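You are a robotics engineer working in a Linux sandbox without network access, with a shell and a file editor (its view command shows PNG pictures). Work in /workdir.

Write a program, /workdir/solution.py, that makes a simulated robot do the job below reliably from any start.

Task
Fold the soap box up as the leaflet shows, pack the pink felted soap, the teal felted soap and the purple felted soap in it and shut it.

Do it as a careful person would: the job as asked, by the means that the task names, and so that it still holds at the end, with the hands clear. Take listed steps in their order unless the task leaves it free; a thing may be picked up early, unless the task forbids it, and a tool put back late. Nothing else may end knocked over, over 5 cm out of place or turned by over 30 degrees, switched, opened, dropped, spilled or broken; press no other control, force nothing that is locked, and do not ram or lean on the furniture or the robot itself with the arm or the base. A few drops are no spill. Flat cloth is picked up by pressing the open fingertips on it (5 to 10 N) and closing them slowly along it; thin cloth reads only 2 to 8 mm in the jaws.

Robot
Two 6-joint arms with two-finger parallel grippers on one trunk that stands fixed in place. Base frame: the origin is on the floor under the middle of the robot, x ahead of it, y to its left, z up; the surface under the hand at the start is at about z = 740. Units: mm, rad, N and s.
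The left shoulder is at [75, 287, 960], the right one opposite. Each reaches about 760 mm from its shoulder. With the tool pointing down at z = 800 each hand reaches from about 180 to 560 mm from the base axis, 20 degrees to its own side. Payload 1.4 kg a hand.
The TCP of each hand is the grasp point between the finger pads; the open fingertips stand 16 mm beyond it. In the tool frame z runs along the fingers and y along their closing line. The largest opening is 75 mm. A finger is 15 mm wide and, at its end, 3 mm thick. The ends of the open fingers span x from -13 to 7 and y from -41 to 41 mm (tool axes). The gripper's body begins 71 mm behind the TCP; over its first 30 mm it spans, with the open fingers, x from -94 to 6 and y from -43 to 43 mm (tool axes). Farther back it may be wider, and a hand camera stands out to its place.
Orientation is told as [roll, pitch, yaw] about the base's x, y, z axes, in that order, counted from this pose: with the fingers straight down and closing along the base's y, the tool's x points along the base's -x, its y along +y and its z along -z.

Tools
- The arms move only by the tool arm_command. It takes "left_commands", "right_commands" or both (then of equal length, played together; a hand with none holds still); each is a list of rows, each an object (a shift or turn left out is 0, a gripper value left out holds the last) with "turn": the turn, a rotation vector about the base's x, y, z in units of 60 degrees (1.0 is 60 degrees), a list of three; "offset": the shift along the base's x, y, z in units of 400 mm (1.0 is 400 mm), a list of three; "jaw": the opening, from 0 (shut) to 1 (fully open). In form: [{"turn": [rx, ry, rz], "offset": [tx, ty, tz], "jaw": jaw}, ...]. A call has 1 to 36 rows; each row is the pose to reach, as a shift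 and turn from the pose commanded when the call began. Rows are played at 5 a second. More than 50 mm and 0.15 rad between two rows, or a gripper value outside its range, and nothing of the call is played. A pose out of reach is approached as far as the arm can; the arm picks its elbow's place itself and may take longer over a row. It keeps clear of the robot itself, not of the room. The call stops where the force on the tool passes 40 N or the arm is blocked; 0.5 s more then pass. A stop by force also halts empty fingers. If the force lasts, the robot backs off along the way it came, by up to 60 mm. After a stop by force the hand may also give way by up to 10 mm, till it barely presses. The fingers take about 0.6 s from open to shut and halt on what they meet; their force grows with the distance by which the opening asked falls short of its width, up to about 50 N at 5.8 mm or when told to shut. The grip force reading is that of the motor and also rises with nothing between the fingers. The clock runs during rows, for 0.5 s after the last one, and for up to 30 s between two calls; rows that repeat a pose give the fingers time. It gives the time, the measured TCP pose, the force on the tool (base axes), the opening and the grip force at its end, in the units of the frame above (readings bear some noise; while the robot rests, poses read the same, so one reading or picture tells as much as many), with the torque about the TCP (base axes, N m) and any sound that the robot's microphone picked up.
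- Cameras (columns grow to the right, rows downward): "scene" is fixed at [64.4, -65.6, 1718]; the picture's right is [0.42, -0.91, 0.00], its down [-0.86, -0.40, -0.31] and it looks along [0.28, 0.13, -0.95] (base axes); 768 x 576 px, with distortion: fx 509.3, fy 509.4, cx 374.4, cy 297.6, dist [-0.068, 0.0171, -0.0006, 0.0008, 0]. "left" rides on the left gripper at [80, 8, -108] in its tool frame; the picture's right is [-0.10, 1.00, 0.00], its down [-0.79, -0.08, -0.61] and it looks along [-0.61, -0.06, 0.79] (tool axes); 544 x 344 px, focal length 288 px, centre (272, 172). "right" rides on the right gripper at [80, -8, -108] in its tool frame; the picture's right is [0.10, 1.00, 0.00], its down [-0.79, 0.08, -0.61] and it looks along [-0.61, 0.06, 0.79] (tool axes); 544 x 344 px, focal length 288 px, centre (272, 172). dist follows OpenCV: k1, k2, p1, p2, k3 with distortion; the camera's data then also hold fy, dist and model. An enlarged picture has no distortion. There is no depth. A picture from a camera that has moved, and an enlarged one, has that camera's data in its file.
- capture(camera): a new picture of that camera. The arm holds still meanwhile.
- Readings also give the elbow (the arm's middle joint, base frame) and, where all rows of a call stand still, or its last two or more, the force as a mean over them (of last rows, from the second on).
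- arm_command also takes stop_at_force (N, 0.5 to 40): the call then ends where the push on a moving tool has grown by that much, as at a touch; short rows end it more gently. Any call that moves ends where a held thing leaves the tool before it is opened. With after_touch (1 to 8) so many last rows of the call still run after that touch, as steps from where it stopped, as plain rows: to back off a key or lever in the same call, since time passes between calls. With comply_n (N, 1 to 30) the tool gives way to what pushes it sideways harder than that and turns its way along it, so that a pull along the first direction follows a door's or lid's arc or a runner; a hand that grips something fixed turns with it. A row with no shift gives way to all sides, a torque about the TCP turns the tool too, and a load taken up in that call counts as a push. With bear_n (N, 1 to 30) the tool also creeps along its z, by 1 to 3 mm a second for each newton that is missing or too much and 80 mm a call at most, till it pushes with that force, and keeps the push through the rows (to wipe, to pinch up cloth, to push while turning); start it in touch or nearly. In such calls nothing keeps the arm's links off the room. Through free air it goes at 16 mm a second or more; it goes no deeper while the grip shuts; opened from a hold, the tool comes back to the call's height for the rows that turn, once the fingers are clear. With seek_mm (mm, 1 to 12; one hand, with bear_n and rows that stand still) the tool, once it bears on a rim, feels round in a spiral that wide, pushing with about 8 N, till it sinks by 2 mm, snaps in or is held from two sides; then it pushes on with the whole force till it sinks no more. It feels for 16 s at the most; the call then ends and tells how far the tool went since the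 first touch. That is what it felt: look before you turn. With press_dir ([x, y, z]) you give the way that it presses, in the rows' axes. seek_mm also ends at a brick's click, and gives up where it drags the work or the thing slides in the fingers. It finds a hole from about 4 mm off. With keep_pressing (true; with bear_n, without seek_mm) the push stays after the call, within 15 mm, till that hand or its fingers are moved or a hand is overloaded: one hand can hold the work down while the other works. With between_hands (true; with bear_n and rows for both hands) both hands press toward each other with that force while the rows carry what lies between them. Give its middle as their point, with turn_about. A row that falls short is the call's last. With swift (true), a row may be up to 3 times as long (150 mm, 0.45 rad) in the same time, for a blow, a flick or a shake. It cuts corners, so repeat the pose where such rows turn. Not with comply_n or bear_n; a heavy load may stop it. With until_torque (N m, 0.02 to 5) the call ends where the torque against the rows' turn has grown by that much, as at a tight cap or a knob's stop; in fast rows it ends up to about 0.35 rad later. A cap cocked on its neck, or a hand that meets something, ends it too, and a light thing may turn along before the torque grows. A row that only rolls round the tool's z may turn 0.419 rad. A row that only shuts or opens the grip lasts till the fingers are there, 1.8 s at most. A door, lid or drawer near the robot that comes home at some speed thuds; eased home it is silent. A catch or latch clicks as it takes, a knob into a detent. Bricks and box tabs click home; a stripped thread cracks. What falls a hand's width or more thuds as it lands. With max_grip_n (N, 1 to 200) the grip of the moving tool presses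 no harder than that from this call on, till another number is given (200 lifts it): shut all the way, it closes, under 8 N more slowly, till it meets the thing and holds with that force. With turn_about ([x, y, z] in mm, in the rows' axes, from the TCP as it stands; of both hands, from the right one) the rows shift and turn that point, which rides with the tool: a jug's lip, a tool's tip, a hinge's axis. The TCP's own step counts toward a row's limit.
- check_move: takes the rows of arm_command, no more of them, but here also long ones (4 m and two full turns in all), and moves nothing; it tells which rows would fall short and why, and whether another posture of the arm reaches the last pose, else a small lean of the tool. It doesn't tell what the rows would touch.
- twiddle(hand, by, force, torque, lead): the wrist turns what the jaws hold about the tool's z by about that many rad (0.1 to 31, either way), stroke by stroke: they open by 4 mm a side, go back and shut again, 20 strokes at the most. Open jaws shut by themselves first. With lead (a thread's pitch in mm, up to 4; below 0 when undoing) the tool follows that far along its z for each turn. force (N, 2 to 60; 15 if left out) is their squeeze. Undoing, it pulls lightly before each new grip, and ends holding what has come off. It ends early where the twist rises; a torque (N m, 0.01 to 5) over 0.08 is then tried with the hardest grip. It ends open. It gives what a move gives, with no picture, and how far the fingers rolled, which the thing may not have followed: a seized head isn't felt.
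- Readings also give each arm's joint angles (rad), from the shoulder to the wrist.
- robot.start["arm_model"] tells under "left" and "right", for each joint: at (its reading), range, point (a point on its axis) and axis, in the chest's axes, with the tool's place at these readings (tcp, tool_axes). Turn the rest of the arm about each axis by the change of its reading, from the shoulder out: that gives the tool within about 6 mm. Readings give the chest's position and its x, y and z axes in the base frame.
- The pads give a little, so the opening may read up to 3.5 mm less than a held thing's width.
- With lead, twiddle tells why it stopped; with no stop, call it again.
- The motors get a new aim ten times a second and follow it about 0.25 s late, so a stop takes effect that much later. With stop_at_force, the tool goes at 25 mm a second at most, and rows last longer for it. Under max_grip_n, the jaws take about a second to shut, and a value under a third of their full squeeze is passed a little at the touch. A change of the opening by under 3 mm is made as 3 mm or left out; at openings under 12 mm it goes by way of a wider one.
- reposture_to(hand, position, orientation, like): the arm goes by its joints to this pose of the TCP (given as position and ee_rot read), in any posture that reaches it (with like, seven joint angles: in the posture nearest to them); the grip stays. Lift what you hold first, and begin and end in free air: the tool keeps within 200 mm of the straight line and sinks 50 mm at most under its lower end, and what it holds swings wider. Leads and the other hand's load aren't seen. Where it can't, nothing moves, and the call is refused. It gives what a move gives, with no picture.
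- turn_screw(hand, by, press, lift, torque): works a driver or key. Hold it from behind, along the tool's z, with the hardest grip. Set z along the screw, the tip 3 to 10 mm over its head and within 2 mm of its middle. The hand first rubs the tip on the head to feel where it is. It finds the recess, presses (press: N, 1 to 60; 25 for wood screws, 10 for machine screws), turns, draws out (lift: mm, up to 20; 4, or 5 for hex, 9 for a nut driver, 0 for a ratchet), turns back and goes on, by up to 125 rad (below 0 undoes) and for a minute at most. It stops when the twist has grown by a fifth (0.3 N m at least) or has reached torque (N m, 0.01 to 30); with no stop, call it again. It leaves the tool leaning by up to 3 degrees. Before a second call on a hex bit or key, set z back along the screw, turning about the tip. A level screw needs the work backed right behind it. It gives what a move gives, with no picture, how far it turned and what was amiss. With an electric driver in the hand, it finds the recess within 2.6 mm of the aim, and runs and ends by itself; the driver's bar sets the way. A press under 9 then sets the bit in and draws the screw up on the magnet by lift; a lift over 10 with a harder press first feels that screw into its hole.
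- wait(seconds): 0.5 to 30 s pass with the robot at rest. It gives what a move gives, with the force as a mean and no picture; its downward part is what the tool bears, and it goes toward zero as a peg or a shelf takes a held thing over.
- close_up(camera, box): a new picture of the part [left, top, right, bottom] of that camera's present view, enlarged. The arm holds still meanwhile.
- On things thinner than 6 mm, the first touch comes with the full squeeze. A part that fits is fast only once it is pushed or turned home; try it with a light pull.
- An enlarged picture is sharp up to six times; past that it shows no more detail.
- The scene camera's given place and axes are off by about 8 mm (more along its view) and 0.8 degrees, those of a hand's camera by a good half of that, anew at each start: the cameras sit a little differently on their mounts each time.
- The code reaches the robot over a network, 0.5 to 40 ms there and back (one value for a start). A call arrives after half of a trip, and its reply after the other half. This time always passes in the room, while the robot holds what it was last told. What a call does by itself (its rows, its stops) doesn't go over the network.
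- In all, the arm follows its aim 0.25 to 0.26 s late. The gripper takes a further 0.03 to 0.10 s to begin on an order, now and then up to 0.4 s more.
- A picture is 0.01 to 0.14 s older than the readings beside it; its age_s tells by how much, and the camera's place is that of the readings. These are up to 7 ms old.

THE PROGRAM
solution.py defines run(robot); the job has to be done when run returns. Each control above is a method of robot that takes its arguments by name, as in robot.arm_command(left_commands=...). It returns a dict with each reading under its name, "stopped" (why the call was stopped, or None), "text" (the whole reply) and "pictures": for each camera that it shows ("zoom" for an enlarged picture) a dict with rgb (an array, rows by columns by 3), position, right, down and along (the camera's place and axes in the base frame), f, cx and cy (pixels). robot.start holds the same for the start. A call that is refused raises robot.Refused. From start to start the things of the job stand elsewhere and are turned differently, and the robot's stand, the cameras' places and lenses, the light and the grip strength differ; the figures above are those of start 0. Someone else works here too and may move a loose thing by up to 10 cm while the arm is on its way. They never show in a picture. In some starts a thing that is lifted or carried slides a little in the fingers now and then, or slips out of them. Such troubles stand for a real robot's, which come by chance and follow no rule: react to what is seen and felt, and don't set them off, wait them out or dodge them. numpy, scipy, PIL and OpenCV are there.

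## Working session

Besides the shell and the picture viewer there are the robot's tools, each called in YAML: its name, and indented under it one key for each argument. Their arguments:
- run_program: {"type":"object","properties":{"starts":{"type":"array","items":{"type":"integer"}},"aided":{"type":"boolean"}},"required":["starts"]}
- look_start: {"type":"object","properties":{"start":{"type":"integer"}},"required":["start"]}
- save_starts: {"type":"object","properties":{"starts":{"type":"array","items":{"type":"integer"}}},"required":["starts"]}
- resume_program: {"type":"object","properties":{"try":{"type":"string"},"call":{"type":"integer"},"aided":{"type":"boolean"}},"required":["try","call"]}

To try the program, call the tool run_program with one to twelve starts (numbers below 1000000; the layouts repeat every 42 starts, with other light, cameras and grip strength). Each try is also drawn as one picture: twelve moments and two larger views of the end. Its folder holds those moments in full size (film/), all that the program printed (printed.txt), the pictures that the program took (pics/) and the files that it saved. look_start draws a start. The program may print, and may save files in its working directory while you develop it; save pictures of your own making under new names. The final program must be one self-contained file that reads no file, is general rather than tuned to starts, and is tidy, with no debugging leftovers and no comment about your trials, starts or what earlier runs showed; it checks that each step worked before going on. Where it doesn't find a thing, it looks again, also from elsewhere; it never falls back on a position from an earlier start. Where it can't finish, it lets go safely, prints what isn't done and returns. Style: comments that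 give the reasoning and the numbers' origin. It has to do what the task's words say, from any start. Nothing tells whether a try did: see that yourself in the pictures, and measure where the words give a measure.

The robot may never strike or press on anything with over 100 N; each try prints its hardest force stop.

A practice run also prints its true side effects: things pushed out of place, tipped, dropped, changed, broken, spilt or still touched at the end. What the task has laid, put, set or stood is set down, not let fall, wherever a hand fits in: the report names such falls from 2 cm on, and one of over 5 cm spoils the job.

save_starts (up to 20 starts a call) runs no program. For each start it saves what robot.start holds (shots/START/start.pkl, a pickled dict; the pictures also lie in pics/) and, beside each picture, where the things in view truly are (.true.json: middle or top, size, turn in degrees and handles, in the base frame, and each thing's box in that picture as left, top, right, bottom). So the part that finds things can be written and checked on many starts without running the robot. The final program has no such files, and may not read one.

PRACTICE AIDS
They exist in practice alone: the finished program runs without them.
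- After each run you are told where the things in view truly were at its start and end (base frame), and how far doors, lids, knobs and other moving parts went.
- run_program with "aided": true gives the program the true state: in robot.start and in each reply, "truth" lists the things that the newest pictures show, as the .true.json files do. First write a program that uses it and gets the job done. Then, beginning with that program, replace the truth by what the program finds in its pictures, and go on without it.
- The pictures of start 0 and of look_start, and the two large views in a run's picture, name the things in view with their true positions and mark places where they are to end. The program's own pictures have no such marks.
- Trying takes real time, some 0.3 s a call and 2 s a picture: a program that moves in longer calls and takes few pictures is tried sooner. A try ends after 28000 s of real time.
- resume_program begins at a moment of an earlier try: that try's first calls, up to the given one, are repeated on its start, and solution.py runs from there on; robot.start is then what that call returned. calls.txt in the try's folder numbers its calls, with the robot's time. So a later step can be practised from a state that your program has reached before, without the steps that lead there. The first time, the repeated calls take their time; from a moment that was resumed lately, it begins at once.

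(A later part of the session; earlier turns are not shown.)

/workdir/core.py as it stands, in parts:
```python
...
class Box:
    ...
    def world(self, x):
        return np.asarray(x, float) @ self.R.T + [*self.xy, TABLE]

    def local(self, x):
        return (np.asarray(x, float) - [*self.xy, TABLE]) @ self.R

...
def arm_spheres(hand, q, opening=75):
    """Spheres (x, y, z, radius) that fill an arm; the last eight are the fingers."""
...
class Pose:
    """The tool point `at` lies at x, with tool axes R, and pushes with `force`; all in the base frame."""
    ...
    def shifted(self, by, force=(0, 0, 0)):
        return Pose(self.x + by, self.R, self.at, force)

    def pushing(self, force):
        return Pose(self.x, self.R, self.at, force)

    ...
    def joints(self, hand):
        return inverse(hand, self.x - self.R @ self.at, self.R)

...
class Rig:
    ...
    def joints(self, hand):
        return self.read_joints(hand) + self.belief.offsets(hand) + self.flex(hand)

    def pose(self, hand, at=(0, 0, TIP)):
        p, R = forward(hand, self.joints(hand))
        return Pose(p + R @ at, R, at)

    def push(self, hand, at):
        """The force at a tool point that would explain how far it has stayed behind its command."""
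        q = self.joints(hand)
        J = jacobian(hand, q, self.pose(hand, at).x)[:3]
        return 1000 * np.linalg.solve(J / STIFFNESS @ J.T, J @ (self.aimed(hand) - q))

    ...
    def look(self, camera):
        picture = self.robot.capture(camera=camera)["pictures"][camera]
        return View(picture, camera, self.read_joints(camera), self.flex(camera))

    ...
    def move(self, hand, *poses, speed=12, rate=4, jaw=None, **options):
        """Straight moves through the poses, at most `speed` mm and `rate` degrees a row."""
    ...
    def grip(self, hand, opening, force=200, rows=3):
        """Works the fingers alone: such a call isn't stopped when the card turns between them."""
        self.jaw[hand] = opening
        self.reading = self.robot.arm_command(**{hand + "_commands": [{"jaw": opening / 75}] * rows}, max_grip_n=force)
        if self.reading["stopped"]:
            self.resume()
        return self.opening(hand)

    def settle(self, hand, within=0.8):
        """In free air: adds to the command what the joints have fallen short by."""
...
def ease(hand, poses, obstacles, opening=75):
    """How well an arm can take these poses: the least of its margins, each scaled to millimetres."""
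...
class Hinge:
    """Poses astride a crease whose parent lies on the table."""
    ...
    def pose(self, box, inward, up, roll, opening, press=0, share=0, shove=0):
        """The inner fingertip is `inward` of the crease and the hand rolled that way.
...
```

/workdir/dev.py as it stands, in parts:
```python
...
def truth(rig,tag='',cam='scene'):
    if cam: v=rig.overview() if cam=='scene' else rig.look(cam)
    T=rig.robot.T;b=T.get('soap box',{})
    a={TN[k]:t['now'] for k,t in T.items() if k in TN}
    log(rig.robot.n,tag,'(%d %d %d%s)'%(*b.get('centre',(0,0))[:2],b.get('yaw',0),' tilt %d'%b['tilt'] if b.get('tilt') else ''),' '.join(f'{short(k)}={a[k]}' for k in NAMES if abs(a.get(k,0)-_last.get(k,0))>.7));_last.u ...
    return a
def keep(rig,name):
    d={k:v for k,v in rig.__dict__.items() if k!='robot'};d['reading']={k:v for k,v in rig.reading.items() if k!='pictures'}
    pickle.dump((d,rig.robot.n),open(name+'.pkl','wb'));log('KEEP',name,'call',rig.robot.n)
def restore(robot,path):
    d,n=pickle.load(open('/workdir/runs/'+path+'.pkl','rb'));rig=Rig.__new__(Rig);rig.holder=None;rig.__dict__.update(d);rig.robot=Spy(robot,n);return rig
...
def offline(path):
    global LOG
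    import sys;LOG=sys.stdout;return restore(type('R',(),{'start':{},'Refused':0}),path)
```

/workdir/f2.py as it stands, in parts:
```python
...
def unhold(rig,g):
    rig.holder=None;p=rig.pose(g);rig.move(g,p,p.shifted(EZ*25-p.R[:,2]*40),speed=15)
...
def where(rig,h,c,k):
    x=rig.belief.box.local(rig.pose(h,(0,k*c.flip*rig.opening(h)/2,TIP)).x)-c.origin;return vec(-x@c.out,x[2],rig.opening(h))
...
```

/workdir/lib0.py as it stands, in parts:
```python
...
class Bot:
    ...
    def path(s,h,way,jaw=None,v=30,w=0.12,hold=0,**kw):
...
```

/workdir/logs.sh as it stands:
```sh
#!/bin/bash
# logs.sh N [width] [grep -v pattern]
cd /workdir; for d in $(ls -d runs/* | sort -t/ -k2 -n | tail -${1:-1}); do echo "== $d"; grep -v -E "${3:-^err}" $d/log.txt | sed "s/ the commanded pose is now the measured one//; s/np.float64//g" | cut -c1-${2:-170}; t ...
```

```bash
cd /workdir; cat src/b_see.py; ls start0/pics; ls runs/051_start25 runs/051_start25/pics | head -60
```

```text
# ---------------------------------------------------------------- seeing the card

def edge_samples(step=3.0):
    """Points along the panels' borders: panel, place, outward normal and, on a crease, its name."""
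    rows = []
    for name, outline in [(n, PANELS[n][3]) for n in NAMES] + [("base", s) for s in SLOTS]:
        corners = np.array(outline, float)
        for a, b in zip(corners, np.roll(corners, -1, 0)):
            length = np.linalg.norm(b - a)
            along = (b - a) / length
            normal = vec(along[1], -along[0])
            for s in np.arange(2, length - 1.9, step):
                x = a + along * s
                met = [n for n in NAMES if outline not in SLOTS and inside(PANELS[n][3], (x + normal * 0.4)[None])[0]]
                crease = 0 if not met else NAMES.index(name if PANELS[name][0] == met[0] else met[0])
                rows.append([NAMES.index(name), *x, *normal, crease])
    rows = np.array(rows)
    return rows[:, 0].astype(int), rows[:, 1:3], rows[:, 3:5], rows[:, 5].astype(int)


EDGE_PANEL, EDGE_AT, EDGE_OUT, EDGE_CREASE = edge_samples()
MOVES_WITH = {n: np.array([n in lineage(m) for m in NAMES]) for n in NAMES[1:]}


# The unknowns: the box's x, y and yaw; for each arm six joint offsets and its camera's shift and
# turn on the mount; the same shift and turn for the scene camera.
ERRORS = {"left": slice(3, 15), "right": slice(15, 27), "scene": slice(27, 33)}
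UNKNOWNS = 33


class View:
    """A picture and its camera: "scene", or a hand's with the joint readings q."""

    def __init__(self, picture, camera, q=None, flex=0):
        self.camera, self.q = camera, None if q is None else q + flex
        self.rgb = np.asarray(picture["rgb"], np.float32)
        self.focal = vec(picture["f"], picture.get("fy", picture["f"]))
        self.centre = vec(picture["cx"], picture["cy"])
        self.dist = picture.get("dist")
        u, _, vt = np.linalg.svd(np.array([picture["right"], picture["down"], picture["along"]], float).T)
        self.p, self.R = vec(*picture["position"]), u @ vt
        p, R = (np.zeros(3), np.eye(3)) if q is None else forward(camera, q)
        self.mount = R.T @ (self.p - p), R.T @ self.R
        smooth = gaussian_filter(self.rgb, (0.7, 0.7, 0))
        # Red less green is above zero on card and below on the table, in light and in shade.
        self.tan = smooth[..., 0] - smooth[..., 1]
        self.light = smooth[..., 0] + smooth[..., 1] + 8

    def correct(self, state, jitter=np.zeros(6)):
        """Puts the camera where the known errors have it; returns how it moves with each of them."""
        errors = state[ERRORS[self.camera]]
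        p, R = (np.zeros(3), np.eye(3)) if self.q is None else forward(self.camera, self.q + errors[:6])
        self.p = p + R @ (self.mount[0] + errors[-6:-3]) + jitter[:3]
        self.R = rot(jitter[3:]) @ R @ rot(errors[-3:]) @ self.mount[1]
        on_mount = np.kron(np.eye(2), R)
        return on_mount if self.q is None else np.c_[jacobian(self.camera, self.q, self.p), on_mount]

    def project(self, x):
        c = (x - self.p) @ self.R
        n = c[..., :2] / np.maximum(c[..., 2:], 10)
        if self.dist is not None:
            k1, k2, p1, p2, k3 = self.dist
            a, b = n[..., 0], n[..., 1]
            r = np.minimum(a * a + b * b, 1.5)
            gain = 1 + k1 * r + k2 * r * r + k3 * r ** 3
            n = np.stack([a * gain + 2 * p1 * a * b + p2 * (r + 2 * a * a),
                          b * gain + p1 * (r + 2 * b * b) + 2 * p2 * a * b], -1)
        return self.centre + self.focal * n

    def sample(self, image, px):
        return map_coordinates(image, [px[..., 1], px[..., 0]], order=1, cval=np.nan)


def visible_edges(box, view, only=None):
    """The card's contour in a view: panel, place, pixel, outward normal and whether card lies behind."""
    placed = box.placed()
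    eye = view.p
    R = np.array([placed[n][0] for n in NAMES])[EDGE_PANEL]
    t = np.array([placed[n][1] for n in NAMES])[EDGE_PANEL]
    face = R[:, :, 2]
    x = np.einsum("nij,nj->ni", R[:, :, :2], EDGE_AT) + face * CARD / 2 + t
    out = np.einsum("nij,nj->ni", R[:, :, :2], EDGE_OUT)
    # A crease only makes a contour once it is well folded.
    fold = vec(90, *(box.angles[n] for n in NAMES[1:]))[EDGE_CREASE]
    keep = (fold > 40) & (True if only is None else only[EDGE_PANEL])
    panel, x, out, face, cut = EDGE_PANEL[keep], x[keep], out[keep], face[keep], EDGE_CREASE[keep] == 0
    # Of the two corners of a cut, the contour is the one that stands out as seen from the camera.
    facing = np.sign(((eye - x) * face).sum(1))
    open_cut = ((eye - x) * out).sum(1) > 0
    x = x + face * (facing * np.where(open_cut, -0.6, 1) * CARD / 2)[:, None]
    px = view.project(x)
    along = np.cross(face, out)
    tangent = view.project(x + along) - px
    normal = tangent[:, ::-1] * [1, -1] / (np.linalg.norm(tangent, axis=1)[:, None] + 1e-9)
    outward = ((view.project(x + out) - px) * normal).sum(1)
    normal *= np.sign(outward)[:, None]
    # Follow the ray just outside the contour: card before it hides it, card behind it backs it.
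    aside = np.cross(along, x - eye)
    aside *= (np.sign((aside * out).sum(1)) / np.linalg.norm(aside, axis=1))[:, None]
    ray = x + aside * np.where(cut, 1.2, 2.5)[:, None] - eye
    reach = np.linalg.norm(ray, axis=1)
    hidden, backed = np.zeros((2, len(x)), bool)
    for i, name in enumerate(NAMES):
        Rn, tn = placed[name]
        e, d = (eye - tn) @ Rn, ray @ Rn
        s = (CARD / 2 - e[2]) / (d[:, 2] + 1e-9)
        hit = e[:2] + d[:, :2] * s[:, None]
        met = inside(PANELS[name][3], hit) & (s > 0) & (panel != i)
        if name == "base":
            met &= ~inside(SLOTS[0], hit) & ~inside(SLOTS[1], hit)
        hidden |= met & ((s - 1) * reach < 4)
        backed |= met
    h, w = view.tan.shape
    ok = ~hidden & (px > 3).all(1) & (px < [w - 4, h - 4]).all(1) & ((x - eye) @ view.R[:, 2] > 40)
    return panel[ok], x[ok], px[ok], normal[ok], backed[ok]


def edge_strength(view, px, normal, backed, reach):
    """How much like the card's contour the picture is, in half pixels along each normal (0 to 1)."""
    offsets = np.arange(-reach - 2, reach + 2.01, 0.5)
    line = px[:, None] + normal[:, None] * offsets[:, None]
    tan, light = view.sample(view.tan, line), view.sample(view.light, line)
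    hue = tan / light
    own, other = hue[:, :-8], hue[:, 8:]
    on_table = (tan[:, 2:-6] - tan[:, 6:-2]) / light[:, :-8] / 0.10 * (own > 0.03) * (other < -0.025)
    on_card = abs(np.log(light[:, 2:-6] / light[:, 6:-2])) / 0.25 * (own > 0.04) * (other > 0.04)
    return offsets[4:-4], np.nan_to_num(np.where(backed[:, None], on_card, on_table))


def match_edges(box, view, reach, only=None):
    """Contour points and how far outward (px) the picture has them."""
    panel, x, px, normal, backed = visible_edges(box, view, only)
    offsets, strength = edge_strength(view, px, normal, backed, reach)
    rows = np.arange(len(px))
    k = (strength * (1 - 0.4 * abs(offsets) / reach))[:, 1:-1].argmax(1) + 1
    a, b, c = strength[rows, k - 1], strength[rows, k], strength[rows, k + 1]
    shift = offsets[k] + 0.5 * np.clip((a - c) / (2 * np.minimum(a - 2 * b + c, -1e-6)), -1, 1)
    ok = b > 0.3
    return panel[ok], x[ok], px[ok], normal[ok], shift[ok], backed[ok]


def agreement(box, views, only=None, reach=1.5):
    """Number of contour points that the pictures bear out, and of those that should show."""
    found = total = 0
    for view in views:
        _, _, px, normal, backed = visible_edges(box, view, only)
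        if len(px):
            strength = edge_strength(view, px, normal, backed, reach)[1].max(1)
            found += (np.minimum(strength / 0.6, 1) * np.where(backed, 0.6, 1)).sum()
            total += np.where(backed, 0.6, 1).sum()
    return found, total


def finger_tips(view):
    """Pixels of the two open fingertips: the tops of the dark shapes that rise into the picture."""
    tips = []
    for left, right in ((150, 255), (290, 395)):
        light = view.light[95:215, left:right]
        dark = (light < 0.55 * np.percentile(light, 85)) & (abs(view.tan[95:215, left:right]) < 0.07 * light + 3)
        count, labels = cv2.connectedComponents(cv2.morphologyEx(dark.astype(np.uint8), cv2.MORPH_OPEN, np.ones((3, 3))))
        finger = labels == np.bincount(labels[-1], dark[-1], count)[1:].argmax() + 1 if count > 1 else dark
        rows, columns = np.nonzero(finger)
        if not len(rows):
            return None
        top = rows <= rows.min() + 2
        column = columns[top].mean()
        # The end is where the brightness is half way from the finger's to the background's.
        down = np.arange(rows.min() - 4, rows.min() + 4.01, 0.1) + 95
        profile = view.sample(view.light, np.c_[down * 0 + column + left, down])
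        tips.append([column + left, down[np.argmax(profile < (profile[0] + profile[-1]) / 2)]])
    return np.array(tips)


class Belief:
    """A Kalman filter of the unknowns, and the creases' angles."""

    def __init__(self):
        arm = np.r_[np.radians([1, 1.5, 2, 2.5, 2, 2.5]), 4.5, 3.5, 4.5, np.radians([0.5] * 3)]
        self.state = np.zeros(UNKNOWNS)
        self.cov = np.diag(np.r_[10, 10, 0.05, arm, arm, [9] * 3, np.radians([0.9] * 3)] ** 2)
        self.angles = dict.fromkeys(NAMES[1:], 0.0)

    @property
    def box(self):
        return Box(self.state[:2], np.degrees(self.state[2]), self.angles)

    def put(self, box):
        self.state[:3], self.angles = [*box.xy, np.radians(box.yaw)], dict(box.angles)

    def copy(self):
        other = Belief()
        other.state, other.cov, other.angles = self.state.copy(), self.cov.copy(), dict(self.angles)
        return other

    def loosen(self, mm, deg):
        """The box may have moved by about this much."""
        self.cov[:3, :3] += np.diag(vec(mm, mm, np.radians(deg)) ** 2)

    def offsets(self, hand):
        return self.state[ERRORS[hand]][:6]

    def learn_mount(self, view, tips):
        """The fingertips' pixels tell how the camera really sits on the hand."""
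        part = np.arange(UNKNOWNS)[ERRORS[view.camera]][6:]

        def pixels(state):
            view.correct(state)
            p, R = forward(view.camera, view.q + state[ERRORS[view.camera]][:6])
            return view.project(vec([6, -39, 15.3], [6, 39, 15.3]) @ R.T + p).ravel()

        J = np.zeros((4, UNKNOWNS))
        start = self.state.copy()
        for _ in range(3):
            now = pixels(self.state)
            for i in part:
                J[:, i] = (pixels(self.state + np.eye(UNKNOWNS)[i] * 1e-3) - now) / 1e-3
            gain = self.cov @ J.T @ np.linalg.inv(J @ self.cov @ J.T + np.eye(4) * 0.5 ** 2)
            self.state = start + gain @ (tips.ravel() - now + J @ (self.state - start))
        self.cov -= gain @ J @ self.cov

    def fitted(self, views, folds=None, reaches=(10, 6, 4, 3, 3), jitter=1.0, only=None):
        """The belief after fitting the card's contour in the views.

        `folds` tells for some creases by how many degrees they may be off. Each view may be off by
        a further `jitter` mm and 0.15 degrees as many times: the play that joint offsets leave.
        """
        folds = folds or {}
        first = UNKNOWNS + len(folds)
        size = first + 6 * len(views)
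        prior = np.zeros((size, size))
        prior[:UNKNOWNS, :UNKNOWNS] = np.linalg.inv(self.cov)
        play = np.tile(np.repeat([jitter, np.radians(0.15) * jitter], 3), len(views))
        prior[UNKNOWNS:, UNKNOWNS:] = np.diag(np.r_[np.radians(list(folds.values())), play] ** -2)
        change, new = np.zeros(size), self.copy()
        for reach in reaches:
            box = new.box
            placed = box.placed()
            J, shifts, trust = [], [], []
            for i, view in enumerate(views):
                own = slice(first + 6 * i, first + 6 * i + 6)
                moves = view.correct(new.state, change[own])
                panel, x, px, normal, shift, backed = match_edges(box, view, reach, only)
                g = np.stack([((view.project(x + e) - px) * normal).sum(1) for e in (EX, EY, EZ)], 1)
                rows = np.zeros((len(x), size))
                rows[:, :2], rows[:, 2] = g[:, :2], np.cross(x - placed["base"][1], g)[:, 2]
                for j, name in enumerate(folds):
                    R, t = placed[name]
                    pivot, axis = R @ [*PANELS[name][1], CARD / 2] + t, R @ [*PANELS[name][2], 0]
                    rows[:, UNKNOWNS + j] = np.cross(x - pivot, g) @ axis * MOVES_WITH[name][panel]
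                rows[:, own] = -np.c_[g, np.cross(x - view.p, g)]
                rows[:, ERRORS[view.camera]] = rows[:, own] @ moves
                J.append(rows)
                shifts.append(shift)
                # Neighbouring points err together: each counts as good to 1.5 px, card on card to 3 px.
                trust.append(np.where(backed, 3.0, 1.5) ** -2)
            J, shifts, trust = np.vstack(J), np.concatenate(shifts), np.concatenate(trust)
            step = np.zeros(size)
            for scale in np.geomspace(reach, max(reach / 6, 1), 8):
                weight = trust / (1 + ((shifts - J @ step) / scale) ** 2) ** 2
                information = J.T @ (J * weight[:, None]) + prior
                step = np.linalg.solve(information, J.T @ (weight * shifts) - prior @ change)
            change += step
            new.state = self.state + change[:UNKNOWNS]
            for name, angle in zip(folds, change[UNKNOWNS:first]):
                new.angles[name] = self.angles[name] + np.degrees(angle)
        for i, view in enumerate(views):
            view.correct(new.state, change[first + 6 * i:first + 6 * i + 6])
        new.cov = np.linalg.inv(information)[:UNKNOWNS, :UNKNOWNS]
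        return new

    def shifted_to_fit(self, views, only, mm, deg):
        """The belief with the box at the best of a grid of places, judged by the panels `only`."""
        steps = [np.linspace(-k, k, n) for k, n in ((mm, 25), (mm, 25), (np.radians(deg), 11))]
        grid = np.array(list(itertools.product(*steps)))
        score, box = -2 * ((grid / grid.max(0)) ** 2).sum(1), self.box
        for view in views:
            view.correct(self.state)
            _, x, px, normal, backed = visible_edges(box, view, only)
            if len(x):
                g = np.stack([((view.project(x + e) - px) * normal).sum(1) for e in (EX, EY, EZ)], 1)
                shift = grid @ np.c_[g[:, :2], np.cross(x - box.world([0, 0, 0]), g)[:, 2]].T
                reach = int(min(abs(shift).max(), 70)) + 1
                strength = maximum_filter1d(np.minimum(edge_strength(view, px, normal, backed, reach)[1], 0.6), 9)
                k = np.clip(np.rint(2 * (shift + reach)).astype(int), 0, 4 * reach)
                score += strength[np.arange(len(x)), k] @ np.where(backed, 0.4, 1)
        new = self.copy()
        new.state[:3] += grid[score.argmax()]
        return new

    def best_angle(self, views, name, low, high):
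        """The angle of a crease that the views bear out best."""
        def merit(angle):
            found, total = agreement(self.box.changed({name: angle}), views, MOVES_WITH[name], 2.0)
            return found - 0.3 * total

        for view in views:
            view.correct(self.state)
        return max(np.arange(low, high + 0.1, 3), key=merit)

    def followed(self, views, ranges, mm=20, deg=5):
        """The belief after the box has moved a little and the creases in `ranges` (low, high) have changed."""
        still = ~np.any([MOVES_WITH[name] for name in ranges] + [np.zeros(len(NAMES), bool)], 0)
        new = self.shifted_to_fit(views, still, mm, deg)
        new.loosen(mm / 3, deg / 3)
        if ranges:
            rough = new.fitted(views, reaches=(6, 4, 3), only=still)
            for name, (low, high) in ranges.items():
                new.angles[name] = rough.angles[name] = rough.best_angle(views, name, low, high)
            new.state[:3] = rough.state[:3]
        return new.fitted(views, dict.fromkeys(ranges, 4), reaches=(6, 4, 3, 3))
000_left.json
000_left.png
000_right.json
000_right.png
000_scene.json
000_scene.png
runs/051_start25:
calls.txt
clamped.pkl
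film
film.png
lifted.pkl
log.txt
o01l_pr.jpg
o01s_pr.jpg
o02l_pr.jpg
o02s_pr.jpg
o03l_pr.jpg
o03s_pr.jpg
o04l_pr.jpg
o04s_pr.jpg
o05r_.jpg
o05s_.jpg
o06r_lifted.jpg
o06s_lifted.jpg
o07r_rolled.jpg
o07s_rolled.jpg
pics
printed.txt
prised.pkl
rolled.pkl
solution.py
v01.pkl
v02.pkl
v03.pkl
v04.pkl
v05.pkl
v06.pkl
v07.pkl

runs/051_start25/pics:
304_left.json
304_left.png
307_zoom.json
307_zoom.png
308_left.json
308_left.png
327_zoom.json
327_zoom.png
328_left.json
328_left.png
347_zoom.json
347_zoom.png
348_left.json
348_left.png
367_zoom.json
367_zoom.png
368_left.json
368_left.png
371_zoom.json
371_zoom.png
372_right.json
372_right.png
384_right.json
384_right.png
386_right.json
```

View /workdir/start0/pics/000_scene.png

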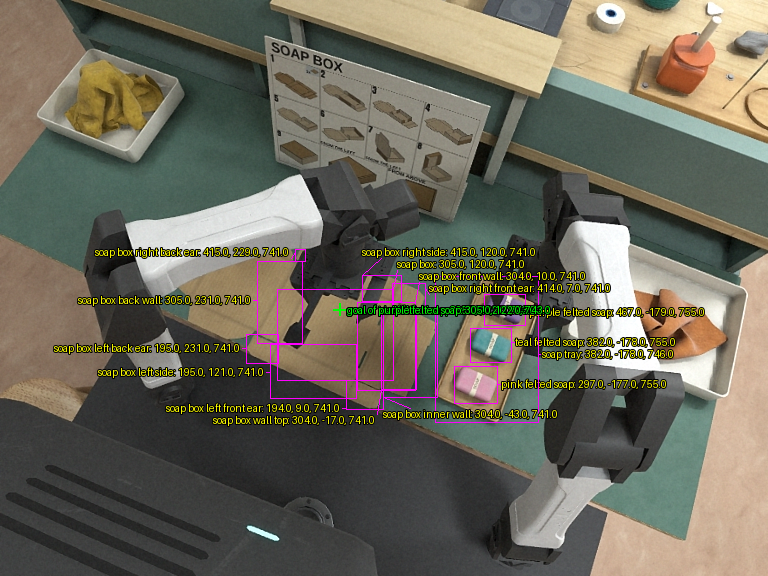

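```bash
cd /workdir; cat runs/051_start25/log.txt | cut -c1-200 | tail -45; ls tmp | head -80; python3 -c "
import json
d=json.load(open('shots/25/pics/000_scene.true.json'))
for t in (d if isinstance(d,list) else d.get('things',d)):
    print(t)
" | cut -c1-420
```

```text
 pressed [  2.6   6.6 -53.2   4.7  55.8   0.1]
 clamp 49.7 [ -1.2   6.8 -52.1   5.2  50.9   6.2]
 rolled [  2.2   7.5 -38.4  35.6  49.4   0.1]
303 pr (380 192 -8) top=17.9 inner=1.3
   seen [388.1 189.1] -7.5 {} [578. 874.]
 near [  1.4   6.6 -52.1   4.4  53.5   0.2]
 pressed [  2.5   6.6 -50.9   4.7  53.5   0. ]
 clamp 48.0 [ -0.6   6.6 -50.    4.9  49.4  10.7]
 rolled [  2.4   7.7 -36.4  34.6  47.2   0.1]
322 pr (380 195 -8) front=0.9 top=24.2
   seen [388.2 191.9] -7.5 {} [578. 874.]
KEEP prised call 322
326  (380 195 -8) 
   seen [386.7 194.8] -7.5 {} [716. 949.]
 pinch [ -8.1  31.7 -10.   31.4   1.9  57. ]
337  (380 195 -7) front=-0.1 top=46.1 inner=34.7
339  (380 195 -7) front=42.3 top=30.1 inner=16.9
 top [-13.7  78.7   1.9]
342  (380 195 -7) front=72.9 top=15.2 inner=4.0 FFE=84.2 NFE=83.8
347 lifted (380 195 -7) front=39.8 top=25.2 inner=15.7 FFE=72.3 NFE=71.5
   seen [386.  195.4] -7.1 {} [536. 951.]
KEEP lifted call 347
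351  (380 195 -7) front=90.9 top=31.5 inner=18.9 FFE=98.1 near=74.8 NFE=99.0
 roll 30 45 45 [ 1.5 34.2 45.8] [-0.   4.5 -2.1] 0.4
353  (380 195 -7) front=93.9 top=37.0 inner=23.2 FFE=106.0 near=76.2 NFE=106.0
 roll 30 30 42 [ 2.7 39.9 43.4] [  1.    6.9 -10.2] 2.8
357  (381 195 -7) top=43.0 inner=30.8 far=78.1 FFE=111.5 near=77.9 NFE=112.0
 roll 30 15 39 [ 1.4 45.1 40. ] [  1.3   7.9 -23.1] 0.0
361  (381 195 -7) front=92.8 top=49.8 inner=40.4 far=83.2 FFE=114.7 near=83.2 NFE=115.2
 roll 29 5 35 [ 2.2 51.5 36.6] [  1.6   7.8 -24.8] 10.6
363  (381 195 -7) front=92.1 top=46.8 inner=47.6 far=84.1 FFE=113.8 near=84.2 NFE=114.3
 roll 25 0 28 [ 1.4 52.3 33.1] [  1.8   7.7 -25.9] 26.9
365  (381 195 -7) top=26.5 inner=75.8 far=84.9 FFE=110.0 near=85.0 NFE=110.5
 roll 21 0 20 [ 0.5 52.9 26.8] [  2.1   8.2 -27.1] 40.4
367  (381 195 -7) front=91.3 top=3.9 inner=102.9 FFE=104.8 NFE=105.2
 roll 20 0 13 [ 1.7  7.7 14.1] [ -0.3   1.6 -14.7] 11.0
369  (381 195 -7) front=90.5 top=49.4 inner=122.3 far=87.6 FFE=89.9 near=87.6 NFE=89.9
 roll 20 0 10 [ 1.1  6.6 11.8] [-0.4  1.4 -9.9] 21.3
371  (381 195 -7) top=52.6
KEEP clamped call 371
 shut [1.1 7.  8.5] 39.2
373  (381 195 -7) top=57.5
379 rolled (380 195 -7) front=59.6 top=32.1 inner=77.6 far=84.6 FFE=84.7 near=85.3 NFE=85.1
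   seen [386.4 197. ] -7.2 {} [ 658. 1020.]
KEEP rolled call 379
a.png
b.png
fit.pkl
m0.png
m6.png
{'name': 'soap box', 'centre': [388.0, 188.0, 741.0], 'size': [173.0, 173.0, 3.0], 'yaw': -5.0, 'tilt': 0, 'foot_top_z': [740.0, 743.0], 'box': [237, 320, 332, 416]}
{'name': 'pink felted soap', 'centre': [485.0, -131.0, 755.0], 'size': [74.0, 48.0, 23.0], 'yaw': -97.0, 'tilt': 0, 'foot_top_z': [744.0, 767.0], 'box': [409, 271, 448, 298]}
{'name': 'soap box inside', 'top': [388.0, 190.0, 743.0], 'size': [146.0, 136.0], 'yaw': -5.0}
{'name': 'teal felted soap', 'centre': [569.0, -140.0, 755.0], 'size': [74.0, 48.0, 23.0], 'yaw': -97.0, 'tilt': 0, 'foot_top_z': [744.0, 767.0], 'box': [404, 232, 442, 258]}
{'name': 'purple felted soap', 'centre': [654.0, -150.0, 755.0], 'size': [74.0, 48.0, 23.0], 'yaw': -97.0, 'tilt': 0, 'foot_top_z': [744.0, 767.0], 'box': [400, 195, 436, 220]}
{'name': 'soap box left front ear', 'centre': [268.0, 87.0, 741.0], 'handles': [[275.0, 63.0, 741.0]], 'moves': 'turns', 'axis': [-1.0, 0.09, 0.0], 'pivot': [270.0, 116.0, 741.0], 'now': -0.0, 'shut_open': [90.0, 0.0], 'box': [330, 402, 363, 427]}
{'name': 'soap box left side', 'centre': [278.0, 199.0, 741.0], 'moves': 'turns', 'axis': [0.09, 1.0, 0.0], 'pivot': [302.0, 197.0, 741.0], 'now': 0.0, 'shut_open': [90.0, 0.0], 'box': [246, 403, 334, 433]}
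{'name': 'soap box front wall', 'centre': [377.0, 79.0, 741.0], 'moves': 'turns', 'axis': [-1.0, 0.09, 0.0], 'pivot': [380.0, 102.0, 741.0], 'now': -0.0, 'shut_open': [90.0, 0.0], 'box': [332, 366, 356, 404]}
{'name': 'soap box wall top', 'centre': [375.0, 52.0, 741.0], 'moves': 'turns', 'axis': [-1.0, 0.09, 0.0], 'pivot': [375.0, 55.0, 741.0], 'now': -0.0, 'shut_open': [90.0, 0.0]}
{'name': 'soap box inner wall', 'centre': [372.0, 26.0, 741.0], 'handles': [[371.0, 11.0, 741.0]], 'moves': 'turns', 'axis': [-1.0, 0.09, 0.0], 'pivot': [374.0, 49.0, 741.0], 'now': 0.0, 'shut_open': [90.0, 0.0], 'box': [355, 315, 382, 397]}
{'name': 'soap box left back ear', 'centre': [289.0, 308.0, 741.0], 'handles': [[300.0, 327.0, 741.0]], 'moves': 'turns', 'axis': [1.0, -0.09, 0.0], 'pivot': [285.0, 282.0, 741.0], 'now': 0.0, 'shut_open': [90.0, 0.0], 'box': [219, 416, 247, 440]}
{'name': 'soap box right front ear', 'centre': [487.0, 66.0, 741.0], 'handles': [[480.0, 44.0, 741.0]], 'moves': 'turns', 'axis': [-1.0, 0.09, 0.0], 'pivot': [490.0, 95.0, 741.0], 'now': -0.0, 'shut_open': [90.0, 0.0], 'box': [318, 297, 328, 310]}
{'name': 'soap box back wall', 'centre': [398.0, 298.0, 741.0], 'moves': 'turns', 'axis': [1.0, -0.09, 0.0], 'pivot': [396.0, 275.0, 741.0], 'now': -0.0, 'shut_open': [90.0, 0.0], 'box': [213, 330, 244, 418]}
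{'name': 'soap box right side', 'centre': [497.0, 178.0, 741.0], 'moves': 'turns', 'axis': [-0.09, -1.0, 0.0], 'pivot': [474.0, 180.0, 741.0], 'now': 0.0, 'shut_open': [90.0, 0.0], 'box': [237, 297, 320, 329]}
{'name': 'soap box right back ear', 'centre': [508.0, 287.0, 741.0], 'handles': [[505.0, 308.0, 741.0]], 'moves': 'turns', 'axis': [1.0, -0.09, 0.0], 'pivot': [506.0, 261.0, 741.0], 'now': 0.0, 'shut_open': [90.0, 0.0], 'box': [211, 308, 239, 332]}
{'name': 'soap box left lid wing', 'centre': [309.0, 415.0, 741.0], 'handles': [[297.0, 427.0, 741.0]], 'moves': 'turns', 'axis': [0.09, 1.0, 0.0], 'pivot': [326.0, 411.0, 741.0], 'now': 0.0, 'shut_open': [90.0, 0.0], 'box': [141, 416, 217, 445]}
```

```bash
cd /workdir; cat > e23.py <<'E'
from f2 import *
rig=offline('051_start25/clamped');B=rig.belief.box
print(B.xy,B.yaw,B.angles)
for h in HANDS:
    p=rig.pose(h);print(h,B.local(p.x),(B.R.T@p.R).T,np.degrees(rig.joints(h)))
R=arm_spheres('right',rig.joints('right'),11)
out=[]
for u in (-70,-55,-40,40,55,70):
  for tilt in (0,10,20,30,40):
    for away in range(0,181,30):
      for az in range(0,360,30):
        Rm=B.R@aim(-EZ*cos(tilt)-vec(cos(away),sin(away),0)*sin(tilt),vec(cos(az),sin(az),0))
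        P=Pose(B.world([u,-81.5,54]),Rm,vec(0,0,TIP),-EZ*25)
        e,s=ease('left',[P],rig.fixtures,0)
        if e>0:
            g=gap(s,R)
            if g>5: out.append((tilt,-round(min(e,g)),u,away,az,round(e),round(g)))
out.sort()
for t in (0,10,20,30):
    print([o for o in out if o[0]==t][:8])
E
python3 e23.py
```

```text
[386.  195.4] -7.068872795168056 {'front': 39.8, 'top': 25.2, 'inner': 15.7, 'back': 0.0, 'lid': -0.0, 'flap': 0.0, 'far': 75.3, 'far front ear': 72.3, 'far back ear': -3.4, 'far wing': 0.1, 'near': 73.9, 'near front ear': 71.5, 'near back ear': 74.5, 'near wing': 0.0}
left [41.4 34.3  4.6] [[-1.   0.  -0.3]
 [ 0.1  0.9 -0.4]
 [ 0.3 -0.4 -0.9]] [ -0.7  38.3 111.4  17.3  62.   -8.5]
right [ -0.1 -79.5   6.7] [[-0.9  0.  -0.4]
 [ 0.   1.   0. ]
 [ 0.4  0.  -0.9]] [ 55.3  62.   60.1  46.7 109.   61.1]
[]
[]
[(20, -7, 70, 30, 150, 18, 7), (20, -1, 70, 0, 180, 1, 5)]
[(30, -9, 70, 60, 150, 37, 9)]
```

```bash
cd /workdir; cat >> e23.py <<'E'
print([o for o in out if o[0]==40][:12])
E
python3 e23.py | tail -1
cat > solution.py <<'E'
import sys;sys.path.insert(0,'/workdir')
from f2 import *
def run(robot):
    rig=restore(robot,'051_start25/clamped');B=rig.belief.box;g='left';h='right'
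    rig.belief.angles.update(front=90,top=52,inner=122)
    c=Hinge('front',0,-1,24)
    unhold(rig,g);truth(rig,'unheld',h)
    tilt,away,az=33,60,150
    Rm=B.R@aim(-EZ*cos(tilt)-vec(cos(away),sin(away),0)*sin(tilt),vec(cos(az),sin(az),0))
    P=Pose(B.world([66,-82,54]),Rm,vec(0,0,TIP))
    rig.move(g,P.shifted(EZ*25+B.R[:,1]*50),P.shifted(EZ*10),speed=15);rig.settle(g);rig.look(g);truth(rig,'above',h);keep(rig,'above')
    for F in (2,8,14,20,26,32):
        ok=rig.move(g,P.pushing(-EZ*F),speed=4);log(F,ok,B.local(rig.pose(g).x),rig.push(g,P.at)@B.R,where(rig,h,c,1));truth(rig,'',h)
        if not ok: break
    rig.look(g)
    p=rig.pose(g);rig.move(g,p,p.shifted(EZ*25-p.R[:,2]*40),speed=15);truth(rig,'off',h)
    p=rig.pose(h);rig.move(h,p);rig.grip(h,30);rig.move(h,p.shifted(-p.R[:,2]*60),speed=20);truth(rig,'free',h);truth(rig,'','scene')
E
```

```text
[(40, -16, 70, 60, 150, 18, 16), (40, -12, 70, 60, 180, 33, 12), (40, -9, 70, 60, 30, 9, 9), (40, -8, -70, 120, 180, 10, 8), (40, -7, 70, 60, 210, 19, 7), (40, -5, 55, 60, 150, 32, 5)]
```

resume_program:
  try: "051_start25"
  call: 371
  aided: true

```text
start 25: the program ran to its end; ended at 629 s after 29 calls; force stops 0; side effects: soap box front is still touched; soap box inner is still touched; picture: runs/052_start25/film.png
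truly, at the start (base frame, mm): soap box middle [388.0, 188.0, 741.0], turned -5.0 degrees; pink felted soap middle [485.0, -131.0, 755.0], turned -97.0 degrees; soap box inside top [388.0, 190.0, 743.0], turned -5.0 degrees; teal felted soap middle [569.0, -140.0, 755.0], turned -97.0 degrees; purple felted soap middle [654.0, -150.0, 755.0], turned -97.0 degrees; soap box left front ear middle [268.0, 87.0, 741.0], turned to -0.0 degrees (shut 90.0, open 0.0); soap box left side middle [278.0, 199.0, 741.0], turned to 0.0 degrees (shut 90.0, open 0.0); soap box front wall middle [377.0, 79.0, 741.0], turned to -0.0 degrees (shut 90.0, open 0.0); soap box wall top middle [375.0, 52.0, 741.0], turned to -0.0 degrees (shut 90.0, open 0.0); soap box inner wall middle [372.0, 26.0, 741.0], turned to 0.0 degrees (shut 90.0, open 0.0); soap box left back ear middle [289.0, 308.0, 741.0], turned to 0.0 degrees (shut 90.0, open 0.0); soap box right front ear middle [487.0, 66.0, 741.0], turned to -0.0 degrees (shut 90.0, open 0.0); soap box back wall middle [398.0, 298.0, 741.0], turned to -0.0 degrees (shut 90.0, open 0.0); soap box right side middle [497.0, 178.0, 741.0], turned to 0.0 degrees (shut 90.0, open 0.0); soap box right back ear middle [508.0, 287.0, 741.0], turned to 0.0 degrees (shut 90.0, open 0.0); soap box left lid wing middle [309.0, 415.0, 741.0], turned to 0.0 degrees (shut 90.0, open 0.0)
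truly, at the end (base frame, mm): soap box middle [361.0, 182.0, 778.0], turned -9.0 degrees; pink felted soap middle [485.0, -131.0, 755.0], turned -97.0 degrees; soap box inside top [361.0, 184.0, 779.0], turned -9.0 degrees; teal felted soap middle [569.0, -140.0, 755.0], turned -97.0 degrees; purple felted soap middle [654.0, -150.0, 755.0], turned -97.0 degrees; soap box inner wall middle [351.0, 115.0, 817.0], turned to 98.5 degrees (shut 90.0, open 0.0); soap box front wall middle [349.0, 98.0, 810.0], turned to 87.3 degrees (shut 90.0, open 0.0); soap box wall top middle [350.0, 102.0, 835.0], turned to 51.9 degrees (shut 90.0, open 0.0); soap box left front ear middle [292.0, 111.0, 811.0], turned to 89.4 degrees (shut 90.0, open 0.0); soap box right side middle [448.0, 171.0, 801.0], turned to 88.2 degrees (shut 90.0, open 0.0); soap box left side middle [275.0, 197.0, 802.0], turned to 88.2 degrees (shut 90.0, open 0.0); soap box right back ear middle [466.0, 279.0, 790.0], turned to -3.4 degrees (shut 90.0, open 0.0); soap box left back ear middle [314.0, 282.0, 794.0], turned to 74.4 degrees (shut 90.0, open 0.0); soap box back wall middle [377.0, 290.0, 767.0], turned to -0.8 degrees (shut 90.0, open 0.0); soap box right lid wing middle [492.0, 382.0, 754.0], turned to 0.1 degrees (shut 90.0, open 0.0); soap box lid middle [393.0, 394.0, 755.0], turned to -0.0 degrees (shut 90.0, open 0.0)
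truly, parts that move: soap box left front ear turns from 90 (shut) to 0 (open) degrees: -0 at the start, -0 to 115.2 on the way, 89.4 at the end; soap box left side turns from 90 (shut) to 0 (open) degrees: 0 at the start, 0 to 88.3 on the way, 88.2 at the end; soap box front wall turns from 90 (shut) to 0 (open) degrees: -0 at the start, -0.3 to 94.1 on the way, 87.3 at the end; soap box wall top turns from 90 (shut) to 0 (open) degrees: -0 at the start, -0 to 69.8 on the way, 51.9 at the end; soap box inner wall turns from 90 (shut) to 0 (open) degrees: 0 at the start, -0.2 to 122.3 on the way, 98.5 at the end; soap box left back ear turns from 90 (shut) to 0 (open) degrees: 0 at the start, 0 to 74.8 on the way, 74.4 at the end; soap box right front ear turns from 90 (shut) to 0 (open) degrees: -0 at the start, -0 to 114.7 on the way, 89.4 at the end; soap box back wall turns from 90 (shut) to 0 (open) degrees: -0 at the start, -2 to 0.1 on the way, -0.8 at the end
```

```bash
cd /workdir; ./logs.sh 1 220
```

```text
== runs/052_start25
373 unheld (381 195 -7) front=90.5 top=54.2 inner=121.1 far=87.7 FFE=89.9 FBE=-3.4 near=87.7 NFE=89.9 NBE=74.5
  TEXT 374 ['the right forearm leant on something, up to 11 N']
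380 above (393 192 -9) top=57.2 inner=119.9
KEEP above call 380
2 True [ 63.9 -84.1  52.6] [ 0.3  0.7 -1.4] [-0.8  6.9 10.7]
382  (393 192 -9) 
8 True [ 64.8 -83.8  52.2] [ 0.2  0.7 -7.4] [-1.   6.9 10.7]
384  (393 192 -9) 
14 True [ 65.  -84.1  53.4] [  0.2   0.7 -13.7] [-1.   6.9 10.7]
386  (393 192 -9) top=59.5 inner=117.8
20 True [ 65.1 -84.2  53.4] [  0.2   0.7 -19.7] [-1.4  6.4 10.7]
388  (393 192 -9) top=69.5 inner=108.6
26 True [ 64.2 -84.4  53.4] [  0.2   0.8 -25.6] [-1.6  6.4 10.7]
390  (393 192 -9) front=89.8
32 True [ 62.6 -85.   51. ] [  0.3   1.2 -30.9] [-1.6  6.4 10.7]
392  (393 192 -9) 
395 off (393 192 -9) top=68.4 inner=109.5
399 free (361 182 -9 tilt 6) front=87.3 top=51.9 inner=98.5 back=-0.8
400  (361 182 -9 tilt 6) 
```

```bash
cd /workdir; tail -32 runs/052_start25/calls.txt | cut -c1-120 | head -14
cat > solution.py <<'E'
import sys;sys.path.insert(0,'/workdir')
from f2 import *
def run(robot):
    rig=restore(robot,'052_start25/above');B=rig.belief.box;g='left';h='right'
    c=Hinge('front',0,-1,24);P=rig.goal[g].shifted(-EZ*10)
    for F in (2,20):
        ok=rig.move(g,P.pushing(-EZ*F),speed=4);log(F,ok,B.local(rig.pose(g).x),rig.push(g,P.at)@B.R,where(rig,h,c,1));truth(rig,'',h)
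    keep(rig,'pressed')
    for w in (7,4):
        rig.grip(h,w);log(w,where(rig,h,c,1),rig.reading[h+'_gripper_force']);truth(rig,'',h)
    for F in (26,32):
        ok=rig.move(g,P.pushing(-EZ*F),speed=4);log(F,ok,B.local(rig.pose(g).x),rig.push(g,P.at)@B.R,where(rig,h,c,1));truth(rig,'',h)
    rig.grip(h,11);log(where(rig,h,c,1),rig.reading[h+'_gripper_force']);truth(rig,'',h)
    rig.look(g)
    p=rig.pose(g);rig.move(g,p,p.shifted(EZ*25-p.R[:,2]*40),speed=15);truth(rig,'off',h)
    p=rig.pose(h);rig.move(h,p);rig.grip(h,30);truth(rig,'free',h);truth(rig,'','scene')
E
```

```text
369 598.2 s capture
370 599.6 s arm_command
371 599.6 s capture
372 602.1 s arm_command
373 602.1 s capture
374 607.5 s arm_command
375 608.3 s arm_command
376 609.0 s arm_command
377 609.7 s arm_command
378 610.4 s arm_command
379 610.4 s capture
380 610.4 s capture
381 612.0 s arm_command
382 612.0 s capture
```

resume_program:
  try: "052_start25"
  call: 380
  aided: true

```text
start 25: the program ran to its end; ended at 632 s after 21 calls; force stops 0; side effects: none; picture: runs/053_start25/film.png
truly, at the start (base frame, mm): soap box middle [388.0, 188.0, 741.0], turned -5.0 degrees; pink felted soap middle [485.0, -131.0, 755.0], turned -97.0 degrees; soap box inside top [388.0, 190.0, 743.0], turned -5.0 degrees; teal felted soap middle [569.0, -140.0, 755.0], turned -97.0 degrees; purple felted soap middle [654.0, -150.0, 755.0], turned -97.0 degrees; soap box left front ear middle [268.0, 87.0, 741.0], turned to -0.0 degrees (shut 90.0, open 0.0); soap box left side middle [278.0, 199.0, 741.0], turned to 0.0 degrees (shut 90.0, open 0.0); soap box front wall middle [377.0, 79.0, 741.0], turned to -0.0 degrees (shut 90.0, open 0.0); soap box wall top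 middle [375.0, 52.0, 741.0], turned to -0.0 degrees (shut 90.0, open 0.0); soap box inner wall middle [372.0, 26.0, 741.0], turned to 0.0 degrees (shut 90.0, open 0.0); soap box left back ear middle [289.0, 308.0, 741.0], turned to 0.0 degrees (shut 90.0, open 0.0); soap box right front ear middle [487.0, 66.0, 741.0], turned to -0.0 degrees (shut 90.0, open 0.0); soap box back wall middle [398.0, 298.0, 741.0], turned to -0.0 degrees (shut 90.0, open 0.0); soap box right side middle [497.0, 178.0, 741.0], turned to 0.0 degrees (shut 90.0, open 0.0); soap box right back ear middle [508.0, 287.0, 741.0], turned to 0.0 degrees (shut 90.0, open 0.0); soap box left lid wing middle [309.0, 415.0, 741.0], turned to 0.0 degrees (shut 90.0, open 0.0)
truly, at the end (base frame, mm): soap box middle [394.0, 193.0, 742.0], turned -9.0 degrees; pink felted soap middle [485.0, -131.0, 755.0], turned -97.0 degrees; soap box inside top [394.0, 195.0, 743.0], turned -9.0 degrees; teal felted soap middle [569.0, -140.0, 755.0], turned -97.0 degrees; purple felted soap middle [654.0, -150.0, 755.0], turned -97.0 degrees; soap box inner wall middle [381.0, 115.0, 765.0], turned to 87.7 degrees (shut 90.0, open 0.0); soap box front wall middle [380.0, 108.0, 765.0], turned to 89.4 degrees (shut 90.0, open 0.0); soap box wall top middle [381.0, 111.0, 788.0], turned to 91.5 degrees (shut 90.0, open 0.0); soap box left front ear middle [324.0, 120.0, 765.0], turned to 89.6 degrees (shut 90.0, open 0.0); soap box right side middle [479.0, 180.0, 765.0], turned to 89.6 degrees (shut 90.0, open 0.0); soap box left side middle [308.0, 207.0, 765.0], turned to 89.6 degrees (shut 90.0, open 0.0); soap box left back ear middle [347.0, 292.0, 765.0], turned to 74.4 degrees (shut 90.0, open 0.0);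 soap box right back ear middle [498.0, 288.0, 765.0], turned to -3.4 degrees (shut 90.0, open 0.0); soap box back wall middle [411.0, 302.0, 741.0], turned to -0.0 degrees (shut 90.0, open 0.0); leaflet middle [693.0, 311.0, 888.0], turned -84.0 degrees; soap box lid middle [427.0, 406.0, 741.0], turned to 0.0 degrees (shut 90.0, open 0.0)
truly, parts that move: soap box left front ear turns from 90 (shut) to 0 (open) degrees: -0 at the start, -0 to 90 on the way, 89.6 at the end; soap box left side turns from 90 (shut) to 0 (open) degrees: 0 at the start, 0 to 89.6 on the way, 89.6 at the end; soap box front wall turns from 90 (shut) to 0 (open) degrees: -0 at the start, -0 to 90.5 on the way, 89.4 at the end; soap box wall top turns from 90 (shut) to 0 (open) degrees: -0 at the start, -0 to 92.7 on the way, 91.5 at the end; soap box inner wall turns from 90 (shut) to 0 (open) degrees: 0 at the start, 0 to 122.1 on the way, 87.7 at the end; soap box left back ear turns from 90 (shut) to 0 (open) degrees: 0 at the start, 0 to 74.5 on the way, 74.4 at the end; soap box right front ear turns from 90 (shut) to 0 (open) degrees: -0 at the start, -0 to -0 on the way, -0 at the end; soap box back wall turns from 90 (shut) to 0 (open) degrees: -0 at the start, -0.2 to -0 on the way, -0 at the end
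```

```bash
cd /workdir; ./logs.sh 1 220
```

```text
== runs/053_start25
2 True [ 65.2 -83.7  52.6] [ 0.1  0.6 -1.5] [-0.8  6.9 10.7]
382  (393 192 -9) front=90.5 top=57.3 inner=119.9 far=87.9 FBE=-3.4 near=87.9 NFE=89.9 NBE=74.4
20 True [ 65.7 -83.8  52.5] [  0.1   0.7 -19.5] [-1.6  6.3 10.7]
384  (393 192 -9) top=69.5 inner=108.6
KEEP pressed call 384
7 [-1.5  6.1  9.2] 21.6
386  (393 192 -9) top=77.1 inner=103.2 far=88.7 near=88.7
4 [-0.9  7.2  8.7] 34.1
388  (393 192 -9) front=89.7 top=78.2 inner=102.2
26 True [ 65.4 -83.6  52.8] [  0.2   0.6 -25.6] [-0.9  7.2  8.7]
390  (393 192 -9) 
32 True [ 62.5 -83.8  49.3] [  0.2   1.1 -30.6] [-1.2  6.9  8.7]
392  (393 192 -9) 
  TEXT 393 ['heard: click, click']
[-3.2  6.5 11.2] 0.1
394  (393 192 -9) top=92.7 inner=87.9 far=89.5 near=89.5
397 off (393 192 -9) 
400 free (394 193 -9) top=91.5
401  (394 193 -9) 
```

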